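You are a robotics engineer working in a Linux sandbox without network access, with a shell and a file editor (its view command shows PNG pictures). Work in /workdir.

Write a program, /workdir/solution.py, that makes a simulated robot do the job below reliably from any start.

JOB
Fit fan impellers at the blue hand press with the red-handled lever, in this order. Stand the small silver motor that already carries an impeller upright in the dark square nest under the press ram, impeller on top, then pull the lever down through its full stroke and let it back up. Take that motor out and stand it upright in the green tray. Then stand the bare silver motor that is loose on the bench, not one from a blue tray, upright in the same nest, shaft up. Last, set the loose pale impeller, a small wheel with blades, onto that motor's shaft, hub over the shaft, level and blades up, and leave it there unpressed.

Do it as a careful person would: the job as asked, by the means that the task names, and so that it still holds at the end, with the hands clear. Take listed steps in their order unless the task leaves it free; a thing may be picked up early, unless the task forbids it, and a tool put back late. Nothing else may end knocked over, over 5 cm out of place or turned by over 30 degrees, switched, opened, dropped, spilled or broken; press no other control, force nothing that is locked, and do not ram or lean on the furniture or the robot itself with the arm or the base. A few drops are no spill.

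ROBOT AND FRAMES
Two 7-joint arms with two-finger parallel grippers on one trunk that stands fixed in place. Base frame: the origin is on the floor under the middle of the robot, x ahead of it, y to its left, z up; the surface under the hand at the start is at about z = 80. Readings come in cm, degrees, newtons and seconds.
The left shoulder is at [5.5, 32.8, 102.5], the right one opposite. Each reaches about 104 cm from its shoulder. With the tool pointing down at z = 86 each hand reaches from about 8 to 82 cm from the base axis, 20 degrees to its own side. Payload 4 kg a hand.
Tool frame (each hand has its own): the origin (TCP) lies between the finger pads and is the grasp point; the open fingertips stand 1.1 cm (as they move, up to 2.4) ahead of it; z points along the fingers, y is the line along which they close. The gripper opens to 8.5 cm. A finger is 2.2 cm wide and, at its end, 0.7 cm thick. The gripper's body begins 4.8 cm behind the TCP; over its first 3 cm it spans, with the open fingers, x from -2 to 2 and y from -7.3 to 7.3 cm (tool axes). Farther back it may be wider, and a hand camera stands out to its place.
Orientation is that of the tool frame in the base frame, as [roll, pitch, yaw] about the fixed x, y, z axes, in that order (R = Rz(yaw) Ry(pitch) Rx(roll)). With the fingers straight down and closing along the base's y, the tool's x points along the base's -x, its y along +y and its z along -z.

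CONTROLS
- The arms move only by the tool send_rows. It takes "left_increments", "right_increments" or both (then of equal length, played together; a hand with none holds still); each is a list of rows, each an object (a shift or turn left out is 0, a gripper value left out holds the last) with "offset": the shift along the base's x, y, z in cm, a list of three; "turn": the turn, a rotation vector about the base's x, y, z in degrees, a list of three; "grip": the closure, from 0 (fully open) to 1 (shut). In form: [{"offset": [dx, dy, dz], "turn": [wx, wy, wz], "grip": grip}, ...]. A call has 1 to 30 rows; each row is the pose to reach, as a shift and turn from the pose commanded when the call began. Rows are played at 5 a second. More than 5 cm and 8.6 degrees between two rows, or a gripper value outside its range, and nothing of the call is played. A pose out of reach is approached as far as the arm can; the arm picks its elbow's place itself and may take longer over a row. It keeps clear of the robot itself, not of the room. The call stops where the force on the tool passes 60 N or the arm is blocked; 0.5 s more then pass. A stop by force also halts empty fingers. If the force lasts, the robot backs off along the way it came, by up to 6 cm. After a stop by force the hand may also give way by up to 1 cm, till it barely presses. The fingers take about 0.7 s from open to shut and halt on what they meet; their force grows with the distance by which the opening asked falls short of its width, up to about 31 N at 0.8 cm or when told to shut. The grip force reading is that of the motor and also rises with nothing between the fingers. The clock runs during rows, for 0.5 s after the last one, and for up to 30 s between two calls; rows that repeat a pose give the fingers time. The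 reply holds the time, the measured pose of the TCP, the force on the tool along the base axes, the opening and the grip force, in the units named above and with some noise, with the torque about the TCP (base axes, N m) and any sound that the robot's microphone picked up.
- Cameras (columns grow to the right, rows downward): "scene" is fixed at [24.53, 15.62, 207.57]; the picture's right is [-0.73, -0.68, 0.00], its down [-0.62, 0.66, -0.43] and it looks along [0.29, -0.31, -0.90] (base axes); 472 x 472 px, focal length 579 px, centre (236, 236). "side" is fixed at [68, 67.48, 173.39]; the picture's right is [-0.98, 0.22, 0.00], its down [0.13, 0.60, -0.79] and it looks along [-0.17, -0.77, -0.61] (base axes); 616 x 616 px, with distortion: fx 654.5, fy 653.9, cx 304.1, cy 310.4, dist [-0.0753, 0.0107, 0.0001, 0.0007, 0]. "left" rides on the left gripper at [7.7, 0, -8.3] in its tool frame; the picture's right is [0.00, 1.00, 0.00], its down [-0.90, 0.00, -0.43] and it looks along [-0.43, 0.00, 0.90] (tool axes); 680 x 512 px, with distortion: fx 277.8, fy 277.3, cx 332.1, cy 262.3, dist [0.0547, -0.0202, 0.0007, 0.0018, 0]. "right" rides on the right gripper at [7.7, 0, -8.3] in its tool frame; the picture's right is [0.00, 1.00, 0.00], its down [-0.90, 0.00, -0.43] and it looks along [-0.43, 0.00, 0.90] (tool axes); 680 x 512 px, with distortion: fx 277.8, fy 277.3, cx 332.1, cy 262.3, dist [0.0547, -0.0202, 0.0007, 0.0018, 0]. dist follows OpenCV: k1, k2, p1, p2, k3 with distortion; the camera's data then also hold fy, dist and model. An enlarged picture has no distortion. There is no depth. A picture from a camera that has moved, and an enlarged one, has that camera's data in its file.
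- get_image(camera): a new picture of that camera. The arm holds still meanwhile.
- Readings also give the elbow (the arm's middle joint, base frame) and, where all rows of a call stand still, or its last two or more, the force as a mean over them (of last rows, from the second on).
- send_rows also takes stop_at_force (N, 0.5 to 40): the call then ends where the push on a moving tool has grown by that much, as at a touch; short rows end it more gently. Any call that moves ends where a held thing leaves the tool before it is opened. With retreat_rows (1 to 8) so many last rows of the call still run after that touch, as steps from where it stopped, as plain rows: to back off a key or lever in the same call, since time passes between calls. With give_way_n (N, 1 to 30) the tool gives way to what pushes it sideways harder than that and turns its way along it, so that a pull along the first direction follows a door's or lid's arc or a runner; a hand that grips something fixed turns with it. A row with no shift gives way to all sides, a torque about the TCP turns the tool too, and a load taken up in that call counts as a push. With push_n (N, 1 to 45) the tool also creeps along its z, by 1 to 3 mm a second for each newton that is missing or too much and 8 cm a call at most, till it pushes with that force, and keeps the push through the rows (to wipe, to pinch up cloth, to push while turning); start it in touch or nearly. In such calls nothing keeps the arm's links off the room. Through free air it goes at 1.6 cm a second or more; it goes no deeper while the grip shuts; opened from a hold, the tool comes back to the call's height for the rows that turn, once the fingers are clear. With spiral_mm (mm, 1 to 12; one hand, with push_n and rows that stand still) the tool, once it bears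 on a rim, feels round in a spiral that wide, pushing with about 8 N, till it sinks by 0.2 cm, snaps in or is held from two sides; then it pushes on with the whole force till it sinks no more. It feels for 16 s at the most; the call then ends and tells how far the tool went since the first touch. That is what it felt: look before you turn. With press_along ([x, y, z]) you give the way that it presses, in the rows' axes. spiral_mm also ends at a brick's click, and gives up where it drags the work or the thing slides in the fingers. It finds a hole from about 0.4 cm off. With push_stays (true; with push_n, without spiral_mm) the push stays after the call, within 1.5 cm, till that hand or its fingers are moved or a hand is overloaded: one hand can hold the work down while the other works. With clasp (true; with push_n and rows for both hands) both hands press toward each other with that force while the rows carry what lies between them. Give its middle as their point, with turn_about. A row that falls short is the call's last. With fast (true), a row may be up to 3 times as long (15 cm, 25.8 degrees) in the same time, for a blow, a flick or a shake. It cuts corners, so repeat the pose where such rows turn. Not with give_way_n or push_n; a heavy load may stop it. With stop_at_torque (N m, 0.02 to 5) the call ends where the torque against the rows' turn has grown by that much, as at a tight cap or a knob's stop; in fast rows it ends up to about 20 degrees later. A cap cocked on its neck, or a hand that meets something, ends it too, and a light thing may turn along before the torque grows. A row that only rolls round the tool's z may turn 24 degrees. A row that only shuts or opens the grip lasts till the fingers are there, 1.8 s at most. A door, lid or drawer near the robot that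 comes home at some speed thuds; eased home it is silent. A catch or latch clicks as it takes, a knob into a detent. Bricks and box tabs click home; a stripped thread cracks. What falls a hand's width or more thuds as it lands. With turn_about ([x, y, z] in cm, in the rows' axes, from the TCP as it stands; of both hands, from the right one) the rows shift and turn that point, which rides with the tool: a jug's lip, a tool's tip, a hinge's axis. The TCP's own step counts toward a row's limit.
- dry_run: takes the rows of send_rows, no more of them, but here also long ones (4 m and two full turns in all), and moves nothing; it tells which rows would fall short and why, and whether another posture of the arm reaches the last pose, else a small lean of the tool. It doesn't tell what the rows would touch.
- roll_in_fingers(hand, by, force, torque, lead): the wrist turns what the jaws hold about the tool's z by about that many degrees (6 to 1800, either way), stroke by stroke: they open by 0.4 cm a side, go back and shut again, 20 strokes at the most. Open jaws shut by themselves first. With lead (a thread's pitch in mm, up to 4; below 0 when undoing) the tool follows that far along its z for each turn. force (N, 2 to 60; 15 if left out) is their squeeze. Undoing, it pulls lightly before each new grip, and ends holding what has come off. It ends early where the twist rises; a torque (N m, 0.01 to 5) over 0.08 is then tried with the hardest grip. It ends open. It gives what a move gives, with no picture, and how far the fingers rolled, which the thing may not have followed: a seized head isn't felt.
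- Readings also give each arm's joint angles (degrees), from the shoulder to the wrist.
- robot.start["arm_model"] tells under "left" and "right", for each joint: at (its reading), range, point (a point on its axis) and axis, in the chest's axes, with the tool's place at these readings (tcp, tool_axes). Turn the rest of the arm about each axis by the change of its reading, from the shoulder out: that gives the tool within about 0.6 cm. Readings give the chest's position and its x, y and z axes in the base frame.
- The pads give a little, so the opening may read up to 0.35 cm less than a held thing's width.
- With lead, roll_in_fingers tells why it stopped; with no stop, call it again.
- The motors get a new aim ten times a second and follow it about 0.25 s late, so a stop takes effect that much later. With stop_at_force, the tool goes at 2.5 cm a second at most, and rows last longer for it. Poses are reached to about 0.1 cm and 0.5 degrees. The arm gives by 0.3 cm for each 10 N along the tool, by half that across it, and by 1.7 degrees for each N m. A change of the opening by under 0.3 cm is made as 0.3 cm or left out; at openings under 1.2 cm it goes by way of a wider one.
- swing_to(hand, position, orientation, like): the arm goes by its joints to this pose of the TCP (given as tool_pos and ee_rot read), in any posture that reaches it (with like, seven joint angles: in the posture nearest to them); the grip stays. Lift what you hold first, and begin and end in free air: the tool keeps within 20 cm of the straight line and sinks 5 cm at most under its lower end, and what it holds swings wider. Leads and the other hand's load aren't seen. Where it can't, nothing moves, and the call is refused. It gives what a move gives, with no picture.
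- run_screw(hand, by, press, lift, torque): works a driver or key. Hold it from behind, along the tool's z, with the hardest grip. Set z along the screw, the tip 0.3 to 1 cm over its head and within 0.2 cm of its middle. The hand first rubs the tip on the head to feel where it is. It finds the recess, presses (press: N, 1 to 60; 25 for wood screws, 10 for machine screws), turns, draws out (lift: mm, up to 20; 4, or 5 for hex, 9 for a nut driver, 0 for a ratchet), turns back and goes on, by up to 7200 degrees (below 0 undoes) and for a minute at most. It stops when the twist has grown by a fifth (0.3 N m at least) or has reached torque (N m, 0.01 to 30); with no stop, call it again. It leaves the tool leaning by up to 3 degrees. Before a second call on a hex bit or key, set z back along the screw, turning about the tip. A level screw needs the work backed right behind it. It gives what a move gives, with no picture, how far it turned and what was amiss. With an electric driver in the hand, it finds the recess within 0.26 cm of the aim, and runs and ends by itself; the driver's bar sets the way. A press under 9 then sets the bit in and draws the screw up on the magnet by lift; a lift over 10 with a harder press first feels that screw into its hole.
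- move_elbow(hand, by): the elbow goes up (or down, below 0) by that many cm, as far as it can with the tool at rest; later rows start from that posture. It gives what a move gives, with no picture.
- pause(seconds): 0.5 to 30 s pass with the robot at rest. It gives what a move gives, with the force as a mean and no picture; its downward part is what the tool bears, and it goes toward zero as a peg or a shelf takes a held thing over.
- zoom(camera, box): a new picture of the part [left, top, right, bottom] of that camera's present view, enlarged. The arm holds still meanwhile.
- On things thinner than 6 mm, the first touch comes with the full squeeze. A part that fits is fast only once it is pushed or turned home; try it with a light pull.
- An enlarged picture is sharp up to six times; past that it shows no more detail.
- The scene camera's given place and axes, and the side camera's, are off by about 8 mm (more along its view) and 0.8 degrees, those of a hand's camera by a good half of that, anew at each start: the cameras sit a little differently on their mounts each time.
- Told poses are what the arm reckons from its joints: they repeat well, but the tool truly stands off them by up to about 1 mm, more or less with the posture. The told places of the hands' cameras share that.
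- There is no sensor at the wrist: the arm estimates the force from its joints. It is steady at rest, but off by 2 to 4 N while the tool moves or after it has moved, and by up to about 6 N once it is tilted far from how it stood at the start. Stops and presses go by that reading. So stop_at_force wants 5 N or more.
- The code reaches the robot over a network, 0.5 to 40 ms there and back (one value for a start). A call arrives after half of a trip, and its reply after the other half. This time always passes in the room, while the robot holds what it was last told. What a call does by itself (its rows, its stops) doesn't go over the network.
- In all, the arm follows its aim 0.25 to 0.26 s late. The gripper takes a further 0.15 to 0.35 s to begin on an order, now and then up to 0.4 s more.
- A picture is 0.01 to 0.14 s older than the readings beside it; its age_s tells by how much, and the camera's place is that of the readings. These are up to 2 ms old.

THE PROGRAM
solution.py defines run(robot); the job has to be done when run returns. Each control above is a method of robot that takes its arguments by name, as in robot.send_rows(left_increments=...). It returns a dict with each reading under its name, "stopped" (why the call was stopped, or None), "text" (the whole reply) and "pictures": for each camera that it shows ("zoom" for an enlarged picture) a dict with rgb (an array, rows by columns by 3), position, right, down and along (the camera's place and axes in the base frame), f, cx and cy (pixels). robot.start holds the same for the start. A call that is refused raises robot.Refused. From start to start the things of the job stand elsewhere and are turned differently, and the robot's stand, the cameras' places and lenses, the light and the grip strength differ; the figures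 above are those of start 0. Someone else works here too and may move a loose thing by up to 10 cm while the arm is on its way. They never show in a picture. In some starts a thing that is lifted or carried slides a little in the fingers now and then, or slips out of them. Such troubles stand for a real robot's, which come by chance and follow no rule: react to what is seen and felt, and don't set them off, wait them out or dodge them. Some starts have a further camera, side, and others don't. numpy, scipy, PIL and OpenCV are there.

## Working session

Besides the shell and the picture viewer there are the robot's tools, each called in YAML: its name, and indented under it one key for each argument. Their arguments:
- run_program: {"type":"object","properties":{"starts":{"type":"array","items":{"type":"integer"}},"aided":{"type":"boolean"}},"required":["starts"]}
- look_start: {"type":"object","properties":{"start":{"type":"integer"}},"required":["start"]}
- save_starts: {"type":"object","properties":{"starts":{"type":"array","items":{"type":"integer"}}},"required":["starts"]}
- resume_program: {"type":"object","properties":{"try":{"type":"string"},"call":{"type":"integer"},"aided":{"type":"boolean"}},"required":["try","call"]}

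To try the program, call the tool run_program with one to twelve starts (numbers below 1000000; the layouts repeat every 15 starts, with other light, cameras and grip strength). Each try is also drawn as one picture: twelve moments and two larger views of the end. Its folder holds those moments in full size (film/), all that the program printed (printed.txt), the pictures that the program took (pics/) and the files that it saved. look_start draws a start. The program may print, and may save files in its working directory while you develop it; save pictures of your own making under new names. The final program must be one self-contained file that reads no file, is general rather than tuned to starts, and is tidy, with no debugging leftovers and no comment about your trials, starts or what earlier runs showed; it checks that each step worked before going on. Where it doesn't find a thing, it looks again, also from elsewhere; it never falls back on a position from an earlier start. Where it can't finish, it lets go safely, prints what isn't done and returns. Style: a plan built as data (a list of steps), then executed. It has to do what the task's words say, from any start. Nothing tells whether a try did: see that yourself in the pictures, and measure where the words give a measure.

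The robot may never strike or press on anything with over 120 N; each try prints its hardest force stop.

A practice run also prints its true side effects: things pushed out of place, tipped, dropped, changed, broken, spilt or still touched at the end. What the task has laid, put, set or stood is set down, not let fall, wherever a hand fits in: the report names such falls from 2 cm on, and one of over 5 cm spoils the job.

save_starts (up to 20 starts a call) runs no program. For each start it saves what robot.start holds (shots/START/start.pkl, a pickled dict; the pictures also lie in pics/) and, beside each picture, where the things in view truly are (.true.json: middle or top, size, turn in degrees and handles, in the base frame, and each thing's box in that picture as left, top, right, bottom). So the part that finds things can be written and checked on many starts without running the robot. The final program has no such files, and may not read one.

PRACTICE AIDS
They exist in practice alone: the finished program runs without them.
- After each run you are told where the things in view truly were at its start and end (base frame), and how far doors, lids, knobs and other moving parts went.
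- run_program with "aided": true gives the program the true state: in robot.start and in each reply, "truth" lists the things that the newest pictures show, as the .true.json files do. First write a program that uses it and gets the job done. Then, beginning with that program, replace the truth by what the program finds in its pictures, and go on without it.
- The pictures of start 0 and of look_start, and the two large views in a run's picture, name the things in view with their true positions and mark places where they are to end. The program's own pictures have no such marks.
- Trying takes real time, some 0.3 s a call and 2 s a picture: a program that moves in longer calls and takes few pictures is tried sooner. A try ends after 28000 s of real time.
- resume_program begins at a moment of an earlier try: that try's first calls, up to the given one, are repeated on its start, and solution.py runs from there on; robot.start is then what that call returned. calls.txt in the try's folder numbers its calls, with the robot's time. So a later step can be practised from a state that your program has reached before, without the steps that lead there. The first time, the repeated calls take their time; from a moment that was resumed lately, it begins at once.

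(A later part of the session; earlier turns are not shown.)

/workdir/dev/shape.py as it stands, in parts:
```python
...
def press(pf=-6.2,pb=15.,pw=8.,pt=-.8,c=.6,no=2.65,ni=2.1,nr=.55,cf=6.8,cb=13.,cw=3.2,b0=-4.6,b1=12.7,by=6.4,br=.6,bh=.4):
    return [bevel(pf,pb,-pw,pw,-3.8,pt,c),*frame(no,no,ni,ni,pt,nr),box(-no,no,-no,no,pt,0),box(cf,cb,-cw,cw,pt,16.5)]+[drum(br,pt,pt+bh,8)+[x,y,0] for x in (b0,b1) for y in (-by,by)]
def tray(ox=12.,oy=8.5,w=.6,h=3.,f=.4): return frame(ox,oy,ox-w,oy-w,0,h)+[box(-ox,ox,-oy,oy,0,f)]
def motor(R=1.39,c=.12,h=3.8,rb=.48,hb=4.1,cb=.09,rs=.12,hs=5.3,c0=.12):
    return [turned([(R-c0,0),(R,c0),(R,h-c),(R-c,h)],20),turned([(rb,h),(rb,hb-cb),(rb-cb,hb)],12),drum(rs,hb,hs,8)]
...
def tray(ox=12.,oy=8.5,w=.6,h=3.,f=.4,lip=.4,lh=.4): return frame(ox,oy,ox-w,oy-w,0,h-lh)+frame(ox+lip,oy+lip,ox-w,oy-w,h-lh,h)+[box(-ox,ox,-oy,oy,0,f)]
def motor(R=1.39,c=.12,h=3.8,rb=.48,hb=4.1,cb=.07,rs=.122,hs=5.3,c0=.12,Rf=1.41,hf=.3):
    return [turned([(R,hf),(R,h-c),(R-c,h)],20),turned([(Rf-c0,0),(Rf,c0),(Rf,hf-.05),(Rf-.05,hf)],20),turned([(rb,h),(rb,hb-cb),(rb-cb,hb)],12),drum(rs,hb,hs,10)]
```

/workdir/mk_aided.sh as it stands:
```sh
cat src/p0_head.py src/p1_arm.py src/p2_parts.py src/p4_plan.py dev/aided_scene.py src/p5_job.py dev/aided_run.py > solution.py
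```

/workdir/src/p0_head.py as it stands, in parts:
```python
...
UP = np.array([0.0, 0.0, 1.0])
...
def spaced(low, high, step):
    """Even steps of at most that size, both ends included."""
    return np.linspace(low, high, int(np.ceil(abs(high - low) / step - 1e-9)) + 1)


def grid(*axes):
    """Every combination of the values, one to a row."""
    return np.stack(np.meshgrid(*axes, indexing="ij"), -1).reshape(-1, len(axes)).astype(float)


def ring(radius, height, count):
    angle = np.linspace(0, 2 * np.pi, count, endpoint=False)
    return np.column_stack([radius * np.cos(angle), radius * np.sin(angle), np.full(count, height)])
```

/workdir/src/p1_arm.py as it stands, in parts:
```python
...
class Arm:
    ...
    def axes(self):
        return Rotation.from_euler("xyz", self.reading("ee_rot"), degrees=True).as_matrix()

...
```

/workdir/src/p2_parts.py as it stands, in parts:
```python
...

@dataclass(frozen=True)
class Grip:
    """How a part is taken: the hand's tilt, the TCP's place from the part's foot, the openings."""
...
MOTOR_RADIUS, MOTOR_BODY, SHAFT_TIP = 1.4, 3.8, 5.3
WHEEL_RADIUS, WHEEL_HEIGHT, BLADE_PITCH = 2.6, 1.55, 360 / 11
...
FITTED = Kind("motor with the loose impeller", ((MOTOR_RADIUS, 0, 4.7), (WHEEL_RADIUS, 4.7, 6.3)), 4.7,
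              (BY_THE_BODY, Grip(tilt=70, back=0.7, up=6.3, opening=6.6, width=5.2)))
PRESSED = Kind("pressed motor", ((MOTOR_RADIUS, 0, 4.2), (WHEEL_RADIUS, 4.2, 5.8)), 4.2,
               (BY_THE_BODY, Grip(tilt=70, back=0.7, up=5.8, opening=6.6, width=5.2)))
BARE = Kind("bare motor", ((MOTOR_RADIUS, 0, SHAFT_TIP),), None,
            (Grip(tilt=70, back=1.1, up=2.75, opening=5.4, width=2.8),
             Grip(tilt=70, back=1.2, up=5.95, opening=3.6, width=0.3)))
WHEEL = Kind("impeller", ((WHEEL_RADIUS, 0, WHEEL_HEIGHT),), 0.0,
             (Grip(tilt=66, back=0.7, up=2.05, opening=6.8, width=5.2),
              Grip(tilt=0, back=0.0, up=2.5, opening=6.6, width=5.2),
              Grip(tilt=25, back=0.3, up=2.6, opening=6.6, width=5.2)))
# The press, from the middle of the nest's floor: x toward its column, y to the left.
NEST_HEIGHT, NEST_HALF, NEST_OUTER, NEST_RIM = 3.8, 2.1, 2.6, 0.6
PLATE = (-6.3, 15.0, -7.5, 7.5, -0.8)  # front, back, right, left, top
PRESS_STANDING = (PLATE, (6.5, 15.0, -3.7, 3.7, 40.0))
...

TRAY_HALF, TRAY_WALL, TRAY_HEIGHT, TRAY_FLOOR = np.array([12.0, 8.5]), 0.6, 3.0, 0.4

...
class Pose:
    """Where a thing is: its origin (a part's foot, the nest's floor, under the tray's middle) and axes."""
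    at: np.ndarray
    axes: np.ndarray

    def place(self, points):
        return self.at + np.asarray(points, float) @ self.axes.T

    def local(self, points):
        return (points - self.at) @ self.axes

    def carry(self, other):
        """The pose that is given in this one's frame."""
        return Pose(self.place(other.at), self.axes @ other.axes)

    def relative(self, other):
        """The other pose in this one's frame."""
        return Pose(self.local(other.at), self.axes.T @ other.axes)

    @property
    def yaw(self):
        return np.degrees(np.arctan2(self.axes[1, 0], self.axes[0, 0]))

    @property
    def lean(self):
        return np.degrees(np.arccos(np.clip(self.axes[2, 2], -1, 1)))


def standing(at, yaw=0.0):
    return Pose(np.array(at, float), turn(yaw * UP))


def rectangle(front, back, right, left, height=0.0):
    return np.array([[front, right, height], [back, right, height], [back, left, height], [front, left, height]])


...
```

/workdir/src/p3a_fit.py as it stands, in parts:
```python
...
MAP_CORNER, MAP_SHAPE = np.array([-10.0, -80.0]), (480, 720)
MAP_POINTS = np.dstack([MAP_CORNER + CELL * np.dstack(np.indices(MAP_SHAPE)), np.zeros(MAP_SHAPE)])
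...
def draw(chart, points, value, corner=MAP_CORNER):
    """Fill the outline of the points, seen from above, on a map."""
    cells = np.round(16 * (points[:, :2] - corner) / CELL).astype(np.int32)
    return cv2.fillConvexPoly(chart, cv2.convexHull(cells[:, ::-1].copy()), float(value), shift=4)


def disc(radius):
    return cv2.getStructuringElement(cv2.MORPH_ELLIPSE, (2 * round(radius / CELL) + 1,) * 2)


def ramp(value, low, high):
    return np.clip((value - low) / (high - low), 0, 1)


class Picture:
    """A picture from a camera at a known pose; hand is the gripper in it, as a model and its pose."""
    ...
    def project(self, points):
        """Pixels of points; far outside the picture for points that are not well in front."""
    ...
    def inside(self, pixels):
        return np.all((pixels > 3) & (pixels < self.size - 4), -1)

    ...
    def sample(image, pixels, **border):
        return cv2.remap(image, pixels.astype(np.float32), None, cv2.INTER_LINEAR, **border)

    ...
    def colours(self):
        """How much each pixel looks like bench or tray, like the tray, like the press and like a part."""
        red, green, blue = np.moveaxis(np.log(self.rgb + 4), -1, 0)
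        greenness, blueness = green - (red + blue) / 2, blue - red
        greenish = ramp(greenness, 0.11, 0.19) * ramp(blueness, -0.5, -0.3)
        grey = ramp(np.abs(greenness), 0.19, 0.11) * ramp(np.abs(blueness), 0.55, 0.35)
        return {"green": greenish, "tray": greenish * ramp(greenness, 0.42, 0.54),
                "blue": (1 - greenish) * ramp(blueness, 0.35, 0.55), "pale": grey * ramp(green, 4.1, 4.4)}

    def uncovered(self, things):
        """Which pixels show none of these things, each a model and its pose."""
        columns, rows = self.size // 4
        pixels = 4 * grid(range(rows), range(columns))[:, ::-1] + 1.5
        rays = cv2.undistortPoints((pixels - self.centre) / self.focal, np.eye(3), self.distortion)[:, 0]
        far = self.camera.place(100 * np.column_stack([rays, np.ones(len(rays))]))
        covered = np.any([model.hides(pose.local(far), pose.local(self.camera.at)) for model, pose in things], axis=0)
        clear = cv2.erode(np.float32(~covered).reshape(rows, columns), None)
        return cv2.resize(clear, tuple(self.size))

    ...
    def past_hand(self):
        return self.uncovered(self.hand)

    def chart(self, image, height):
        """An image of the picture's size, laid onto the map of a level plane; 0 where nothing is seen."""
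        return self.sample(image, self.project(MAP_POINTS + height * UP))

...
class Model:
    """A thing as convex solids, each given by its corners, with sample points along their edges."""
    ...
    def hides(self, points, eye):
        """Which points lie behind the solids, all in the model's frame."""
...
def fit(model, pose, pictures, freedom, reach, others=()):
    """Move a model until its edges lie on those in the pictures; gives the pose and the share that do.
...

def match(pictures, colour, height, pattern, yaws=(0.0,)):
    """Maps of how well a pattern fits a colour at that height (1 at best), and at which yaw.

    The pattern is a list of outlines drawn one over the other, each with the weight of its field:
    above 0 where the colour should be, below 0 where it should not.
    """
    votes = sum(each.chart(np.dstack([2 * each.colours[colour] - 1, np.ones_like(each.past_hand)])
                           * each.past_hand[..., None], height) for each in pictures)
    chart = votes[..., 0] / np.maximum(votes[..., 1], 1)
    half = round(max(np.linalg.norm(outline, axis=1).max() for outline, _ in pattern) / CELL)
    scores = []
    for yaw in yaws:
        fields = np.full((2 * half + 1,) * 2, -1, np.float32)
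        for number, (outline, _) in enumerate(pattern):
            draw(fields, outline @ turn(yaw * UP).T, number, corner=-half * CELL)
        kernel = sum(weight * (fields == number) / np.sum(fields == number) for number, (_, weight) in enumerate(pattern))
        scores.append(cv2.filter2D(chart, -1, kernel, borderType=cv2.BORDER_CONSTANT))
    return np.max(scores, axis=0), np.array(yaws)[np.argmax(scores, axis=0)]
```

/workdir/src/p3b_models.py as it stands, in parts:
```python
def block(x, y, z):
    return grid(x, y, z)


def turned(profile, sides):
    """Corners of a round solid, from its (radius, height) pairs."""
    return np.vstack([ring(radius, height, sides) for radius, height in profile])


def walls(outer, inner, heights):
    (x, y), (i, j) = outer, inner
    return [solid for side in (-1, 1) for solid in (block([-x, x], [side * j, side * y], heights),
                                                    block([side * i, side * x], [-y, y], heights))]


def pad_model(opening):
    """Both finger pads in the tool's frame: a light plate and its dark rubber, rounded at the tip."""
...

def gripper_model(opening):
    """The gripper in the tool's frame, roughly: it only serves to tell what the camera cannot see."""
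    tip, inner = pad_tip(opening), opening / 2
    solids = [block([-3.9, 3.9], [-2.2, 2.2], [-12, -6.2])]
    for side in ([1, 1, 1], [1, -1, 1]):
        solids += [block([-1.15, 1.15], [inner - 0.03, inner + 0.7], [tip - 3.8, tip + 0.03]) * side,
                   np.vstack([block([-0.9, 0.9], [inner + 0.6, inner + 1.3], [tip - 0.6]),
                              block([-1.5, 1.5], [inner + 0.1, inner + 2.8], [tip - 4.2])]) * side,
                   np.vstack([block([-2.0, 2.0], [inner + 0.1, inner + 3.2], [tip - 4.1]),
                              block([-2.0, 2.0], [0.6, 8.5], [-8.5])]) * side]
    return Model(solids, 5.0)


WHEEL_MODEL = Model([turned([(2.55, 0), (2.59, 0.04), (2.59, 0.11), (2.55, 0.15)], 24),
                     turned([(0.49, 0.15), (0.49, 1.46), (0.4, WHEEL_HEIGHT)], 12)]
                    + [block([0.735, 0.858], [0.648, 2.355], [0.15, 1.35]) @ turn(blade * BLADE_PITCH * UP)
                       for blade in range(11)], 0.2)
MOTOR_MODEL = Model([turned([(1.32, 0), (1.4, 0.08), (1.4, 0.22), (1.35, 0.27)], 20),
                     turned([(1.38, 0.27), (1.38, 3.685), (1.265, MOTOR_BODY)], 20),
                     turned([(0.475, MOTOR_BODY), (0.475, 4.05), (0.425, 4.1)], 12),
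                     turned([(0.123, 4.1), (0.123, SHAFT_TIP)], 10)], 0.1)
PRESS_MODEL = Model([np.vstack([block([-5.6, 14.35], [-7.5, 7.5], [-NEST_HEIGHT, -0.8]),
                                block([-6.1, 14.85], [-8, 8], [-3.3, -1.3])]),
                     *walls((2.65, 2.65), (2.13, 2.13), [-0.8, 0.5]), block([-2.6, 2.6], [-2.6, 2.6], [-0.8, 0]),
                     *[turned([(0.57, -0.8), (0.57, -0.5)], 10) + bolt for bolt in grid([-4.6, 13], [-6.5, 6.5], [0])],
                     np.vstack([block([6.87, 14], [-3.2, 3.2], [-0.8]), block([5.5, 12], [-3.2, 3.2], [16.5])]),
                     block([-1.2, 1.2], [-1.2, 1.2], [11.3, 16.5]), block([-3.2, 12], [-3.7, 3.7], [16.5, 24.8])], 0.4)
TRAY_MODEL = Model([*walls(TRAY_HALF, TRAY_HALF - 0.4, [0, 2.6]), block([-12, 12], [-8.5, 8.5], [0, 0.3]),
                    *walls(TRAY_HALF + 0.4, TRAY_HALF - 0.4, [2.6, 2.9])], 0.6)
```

```bash
cd /workdir && python - <<'E'
s=open('src/p2_parts.py').read()
s=s.replace("NEST_HEIGHT, NEST_HALF, NEST_OUTER, NEST_RIM = 3.8, 2.1, 2.6, 0.6\nPLATE = (-6.3, 15.0, -7.5, 7.5, -0.8)","NEST_HEIGHT, NEST_HALF, NEST_OUTER, NEST_RIM = 3.8, 2.13, 2.65, 0.5\nPLATE = (-6.1, 14.85, -8.0, 8.0, -0.8)")
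s=s.replace("TRAY_HALF, TRAY_WALL, TRAY_HEIGHT, TRAY_FLOOR = np.array([12.0, 8.5]), 0.6, 3.0, 0.4","TRAY_HALF, TRAY_WALL, TRAY_HEIGHT, TRAY_FLOOR = np.array([12.4, 8.9]), 0.8, 2.9, 0.3")
# Pose moves to the head, so that the arm can use it
a=s.index('@dataclass\nclass Pose'); b=s.index('def rectangle')
pose=s[a:b]; s=s[:a]+s[b:]
open('src/p2_parts.py','w').write(s)
h=open('src/p0_head.py').read().rstrip()+'\n\n\n'+pose
open('src/p0_head.py','w').write(h)
s=open('src/p1_arm.py').read()
s=s.replace('''    @property
    def yaw(self):
        """The hand's heading''','''    @property
    def pose(self):
        return Pose(self.position, self.axes)

    @property
    def yaw(self):
        """The hand's heading''')
open('src/p1_arm.py','w').write(s)
s=open('src/p3b_models.py').read()
a=s.index('TRAY_MODEL')
s=s[:a]+'''TRAY_MODEL = Model([*walls(TRAY_HALF - 0.4, TRAY_HALF - TRAY_WALL, [0, 2.6]), block([-12, 12], [-8.5, 8.5], [0, TRAY_FLOOR]),
                    *walls(TRAY_HALF, TRAY_HALF - TRAY_WALL, [2.6, TRAY_HEIGHT])], 0.6)
BULKS = {kind: Model([turned([(radius, bottom), (radius, top)], 12) for radius, bottom, top in kind.bulk], 1.0)
         for kind in (FITTED, PRESSED, BARE, WHEEL)}

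PRESS_PATTERN = [(rectangle(-10, 6, -12, 12), -0.3), (rectangle(-6.5, 6, -8.5, 8.5), 0),
                 (rectangle(-5.6, 6, -7.5, 7.5), 0.45), (rectangle(-2.6, 2.6, -2.6, 2.6), -0.25)]
TRAY_PATTERN = [(rectangle(-15, 15, -11.5, 11.5), -0.5), (rectangle(-12.4, 12.4, -8.9, 8.9), 0.5)]
WHEEL_PATTERN = [(ring(radius, 0, 24), weight) for radius, weight in ((3.9, -0.5), (2.9, 0), (2.4, 0.35), (1.7, 0.15))]
MOTOR_PATTERN = [(ring(radius, 0, 24), weight)
                 for radius, weight in ((2.4, -0.4), (1.6, 0), (1.15, 0.45), (0.6, 0), (0.35, -0.15))]


'''
s=s.replace('''def gripper_model(opening):''','''def gripper_model(opening):''').replace("block([-1.5, 1.5], [inner + 0.1, inner + 2.8], [tip - 4.2])","block([-1.4, 1.4], [inner + 0.1, inner + 2.0], [tip - 4.0])").replace("block([-2.0, 2.0], [inner + 0.1, inner + 3.2], [tip - 4.1]),","block([-1.9, 1.9], [inner + 0.1, inner + 2.6], [tip - 4.3]),")
open('src/p3b_models.py','w').write(s)
E
cat > src/p3c_scene.py <<'E'
# -------------------------------------------------------------------------------------- the scene

BENCH_LEVEL = 80.0  # about; it is measured at the press


def pale_face(kind):
    """Height, radius and pattern of the pale face by which a part shows from above."""
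    if kind.wheel is None:
        return MOTOR_BODY, 0.9, MOTOR_PATTERN
    return kind.wheel + 0.6, 1.9, WHEEL_PATTERN


def best_place(scores, height):
    cell = np.unravel_index(scores.argmax(), MAP_SHAPE)
    return MAP_POINTS[cell] + height * UP, cell


class Scene:
    """What is known of the bench, and the looks of the hand's camera that keep it up to date."""

    def __init__(self, robot, arm):
        self.robot, self.arm = robot, arm
        self.lens = robot.start["pictures"][arm.side]
        self.mounting = self.press = self.tray = self.bench = self.clutter = None
        self.level = BENCH_LEVEL
        self.loose = [FITTED, WHEEL, BARE]  # the parts that are not in the hand
        self.parts = {}  # poses of those whose place is known

    # Pictures

    def calibrate(self):
        """Find how the camera truly sits on the hand, from where it shows the finger pads."""
        width, height = np.shape(self.lens["rgb"])[1::-1]
        box = [0.19 * width, 0.53 * height, 0.81 * width, height]
        data = self.robot.zoom(camera=self.arm.side, box=box)["pictures"]["zoom"]
        told = Pose(np.array(data["position"]),
                    Rotation.from_matrix(np.column_stack([data["right"], data["down"], data["along"]])).as_matrix())
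        pictures, pads, random = [Picture(data, told)], pad_model(self.arm.opening), np.random.default_rng(0)
        best = self.arm.pose, 0.0
        for attempt in range(600):
            middle, spread = (best[0].at, 0.3) if attempt % 2 else (self.arm.position, 0.6)
            guess = Pose(middle + spread * random.normal(size=3), self.arm.axes)
            best = max(best, fit(pads, guess, pictures, [0.6] * 6, 0.5), key=share_of)
            if attempt > 60 and share_of(best) > 0.68:
                self.mounting = fit(pads, best[0], pictures, [0.6] * 6, 0.1)[0].relative(told)
                return

    def picture(self, around=None, radius=4.0):
        """A new picture, or an enlarged one round a point; None if that point is out of view."""
        camera, hand = self.arm.pose.carry(self.mounting), [(gripper_model(self.arm.opening), self.arm.pose)]
        if around is None:
            return Picture(self.robot.get_image(camera=self.arm.side)["pictures"][self.arm.side], camera, hand)
        view = Picture(self.lens, camera)
        pixels = view.project(around + ring(radius, 0, 12) @ camera.axes.T)
        if not view.inside(view.project(around)):
            return None
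        box = np.clip([pixels.min(0), pixels.max(0)], 0, view.size).ravel().tolist()
        return Picture(self.robot.zoom(camera=self.arm.side, box=box)["pictures"]["zoom"], camera, hand)

    def things(self, without=None):
        """The known things as models and poses, to tell what they hide."""
        known = [(PRESS_MODEL, self.press), (TRAY_MODEL, self.tray)]
        known += [(BULKS[kind], pose) for kind, pose in self.parts.items() if kind is not without]
        return [(model, pose) for model, pose in known if pose is not None and model is not without]

    def lacks(self, picture, colour, points, least, without):
        """Whether the points are well in view and show less than that share of the colour."""
        pixels = picture.project(points)
        seen = picture.inside(pixels)
        for model, pose in picture.hand + self.things(without):
            seen &= ~model.hides(pose.local(points), pose.local(picture.camera.at))
        return seen.sum() >= 12 and picture.sample(picture.colours[colour], pixels[None, seen]).mean() < least

    # The press, the tray and the rest of the bench

    def find_press(self, pictures):
        scores, yaws = match(pictures, "blue", self.level + NEST_HEIGHT + PLATE[4], PRESS_PATTERN, spaced(-40, 40, 8))
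        at, cell = best_place(scores, self.level + NEST_HEIGHT)
        if scores[cell] > 0.6:
            pose = standing(at, yaws[cell])
            for reach in (1.5, 0.4):
                pose, share = fit(PRESS_MODEL, pose, pictures, [1, 1, 0.7, 0, 0, 4], reach, self.things(PRESS_MODEL))
            log("press", scores[cell], share, pose.at, pose.yaw)
            if share > 0.25:
                self.press, self.level = pose, pose.at[2] - NEST_HEIGHT

    def find_tray(self, pictures):
        scores, yaws = match(pictures, "tray", self.level + 2.5, TRAY_PATTERN, spaced(0, 175, 5))
        at, cell = best_place(scores, self.level)
        log("tray score", scores[cell])
        self.tray = self.fit_tray(standing(at, yaws[cell]), pictures) if scores[cell] > 0.5 else None

    def fit_tray(self, guess, pictures):
        pose, share = fit(TRAY_MODEL, guess, pictures, [0.7, 0.7, 0, 0, 0, 3], 0.8, self.things(TRAY_MODEL))
        log("tray", share, pose.at, pose.yaw)
        return pose if share > 0.3 else None

    def check_tray(self, picture):
        """Search for the tray anew if its rim is not where it was."""
        x, y = TRAY_HALF - TRAY_WALL
        rim = np.vstack([grid(spaced(-x, x, 1), [-y, y], [TRAY_HEIGHT]), grid([-x, x], spaced(-y, y, 1), [TRAY_HEIGHT])])
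        if self.tray is not None and self.lacks(picture, "tray", self.tray.place(rim), 0.7, TRAY_MODEL):
            log("tray gone")
            self.find_tray([picture])

    def map_bench(self, pictures):
        """Map the bench's top, a bluer green than the floor, and whatever unknown stands on it."""
        views = [each.chart(np.dstack([each.colours["green"], each.colours["green"] * each.colours["blueness"],
                                       np.ones_like(each.past_hand)])
                            * (each.past_hand * each.uncovered(self.things()))[..., None], self.level)
                 for each in pictures]
        green, blueness, seen = np.moveaxis(sum(views), -1, 0)
        blueness = blueness / np.maximum(green, 0.1)
        mat = (green > 0.5) & (blueness > np.median(blueness[green > 0.5]) - 0.04)
        outline = np.vstack([MAP_POINTS[ndimage.binary_opening(mat, disc(1.5))], self.press.place(rectangle(*PLATE))])
        self.bench = draw(np.zeros(MAP_SHAPE, np.uint8), outline, 1) > 0
        self.clutter = ndimage.binary_opening(self.bench & (seen > 0.8) & (green < 0.4), disc(1.0))

    def ground(self, kind, points):
        """The height of what a part would rest on at these places."""
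        x, y, _ = np.moveaxis(self.press.local(points), -1, 0)
        heights = np.full(x.shape, self.level)
        if self.tray is not None:
            heights[np.all(np.abs(self.tray.local(points)[..., :2]) < TRAY_HALF, -1)] += TRAY_FLOOR
        heights[(x > PLATE[0]) & (x < PLATE[1]) & (np.abs(y) < PLATE[3])] = self.press.at[2] + PLATE[4]
        heights[np.maximum(np.abs(x), np.abs(y)) < NEST_HALF] = self.press.at[2] + NEST_RIM * (kind is WHEEL)
        if kind is WHEEL and BARE in self.parts:
            tip = self.parts[BARE].place([0, 0, SHAFT_TIP])
            heights[np.linalg.norm((points - tip)[..., :2], axis=-1) < 1.0] = tip[2]
        return heights

    # The parts

    def measure(self, kind, guesses, freedom, radius=4.0):
        """The pose of a part, fitted in an enlarged picture from one of the guesses; None if none fits."""
        picture = self.picture(guesses[0].place(pale_face(kind)[0] * UP), radius)
        model, least, good = (MOTOR_MODEL, 0.3, 0.45) if kind.wheel is None else (WHEEL_MODEL, 0.38, 0.55)
        spins, best = [0] if kind.wheel is None else np.arange(4) * BLADE_PITCH / 4, (None, least)
        lift, others = (kind.wheel or 0) * UP, self.things(kind)
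        for guess in guesses if picture else []:
            best = max([best] + [fit(model, guess.carry(standing(lift, spin)), [picture], freedom, 0.6, others)
                                 for spin in spins], key=share_of)
            if share_of(best) > good:
                break
        if best[0] is None:
            log("no fit", kind.name, guesses[0].at)
            return None
        pose, share = fit(model, best[0], [picture], freedom, 0.15, others)
        pose = pose.carry(standing(-lift))
        log(kind.name, round(share, 2), pose.at, pose.lean)
        return pose

    def locate(self, kind, guess):
        """Measure a part near a guess and keep its pose; gives how far it seems to be above its ground."""
        self.parts.pop(kind, None)
        pose = self.measure(kind, [guess], [0.6, 0.6, 0.6, 3, 3, 10])
        if pose is None:
            return None
        sight = pose.place(pale_face(kind)[0] * UP) - self.arm.pose.place(self.mounting.at)
        above = pose.at[2] - self.ground(kind, pose.at[None])[0]
        if abs(above) < 0.8 and pose.lean < 5:
            self.parts[kind] = standing(pose.place(pale_face(kind)[0] * UP) - pale_face(kind)[0] * UP - above * sight / sight[2])
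        elif abs(above) < 1.5:
            self.parts[kind] = pose
        return above

    def search(self, kind, picture):
        """Look for a part all over a picture: on the bench, on the press and on the bare motor."""
        height, _, pattern = pale_face(kind)
        ground, candidates = self.ground(kind, MAP_POINTS), []
        for level in self.level + np.array([0.1, NEST_HEIGHT - 0.2, NEST_HEIGHT + SHAFT_TIP]):
            here = np.abs(ground - level) < 0.8
            if here.any():
                scores = match([picture], "pale", level + height, pattern, others=self.things())[0] * here
                peaks = (scores > 0.62) & (scores == cv2.dilate(scores, disc(3)))
                candidates += zip(scores[peaks], MAP_POINTS[peaks] + level * UP)
        for score, at in sorted(candidates, key=lambda each: -each[0])[:3]:
            if kind not in self.parts:
                log("candidate", kind.name, score, at)
                self.locate(kind, standing(at))

    def look(self, closely=None):
        """Take a picture: measure one part, forget what has left its place and search for what is missing."""
        picture = self.picture()
        if self.press is None:
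            self.find_press([picture])
        if self.press is not None:
            self.check_tray(picture)
            if closely in self.parts:
                self.locate(closely, self.parts[closely])
            for kind, pose in list(self.parts.items()):
                height, radius, _ = pale_face(kind)
                if kind is not closely and self.lacks(picture, "pale", pose.place(ring(radius, height, 16)), 0.4, kind):
                    log("gone", kind.name)
                    del self.parts[kind]
            for kind in self.loose:
                if kind not in self.parts:
                    self.search(kind, picture)
        return picture


E
python - <<'E'
s=open('/workdir/src/p3a_fit.py').read()
s=s.replace('''"blue": (1 - greenish) * ramp(blueness, 0.35, 0.55), "pale": grey * ramp(green, 4.1, 4.4)}''','''"blue": (1 - greenish) * ramp(blueness, 0.35, 0.55), "pale": grey * ramp(green, 4.1, 4.4),
                "blueness": blueness}''')
s=s.replace("def match(pictures, colour, height, pattern, yaws=(0.0,)):","def share_of(fitted):\n    return fitted[1]\n\n\ndef match(pictures, colour, height, pattern, yaws=(0.0,), others=()):")
s=s.replace('''    votes = sum(each.chart(np.dstack([2 * each.colours[colour] - 1, np.ones_like(each.past_hand)])
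                           * each.past_hand[..., None], height) for each in pictures)
''','''    votes = sum(each.chart(np.dstack([2 * each.colours[colour] * each.uncovered(others) - 1, np.ones_like(each.past_hand)])
                           * each.past_hand[..., None], height) for each in pictures)
''')
s=s.replace("above 0 where the colour should be, below 0 where it should not.","above 0 where the colour should be, below 0 where it should not. What shows one of the other\n    things does not count as that colour.")
s=s.replace('''        covered = np.any([model.hides(pose.local(far), pose.local(self.camera.at)) for model, pose in things], axis=0)
''','''        covered = np.zeros(len(far), bool)
        for model, pose in things:
            covered |= model.hides(pose.local(far), pose.local(self.camera.at))
''')
open('/workdir/src/p3a_fit.py','w').write(s)
E
```

```text
(no output)
```

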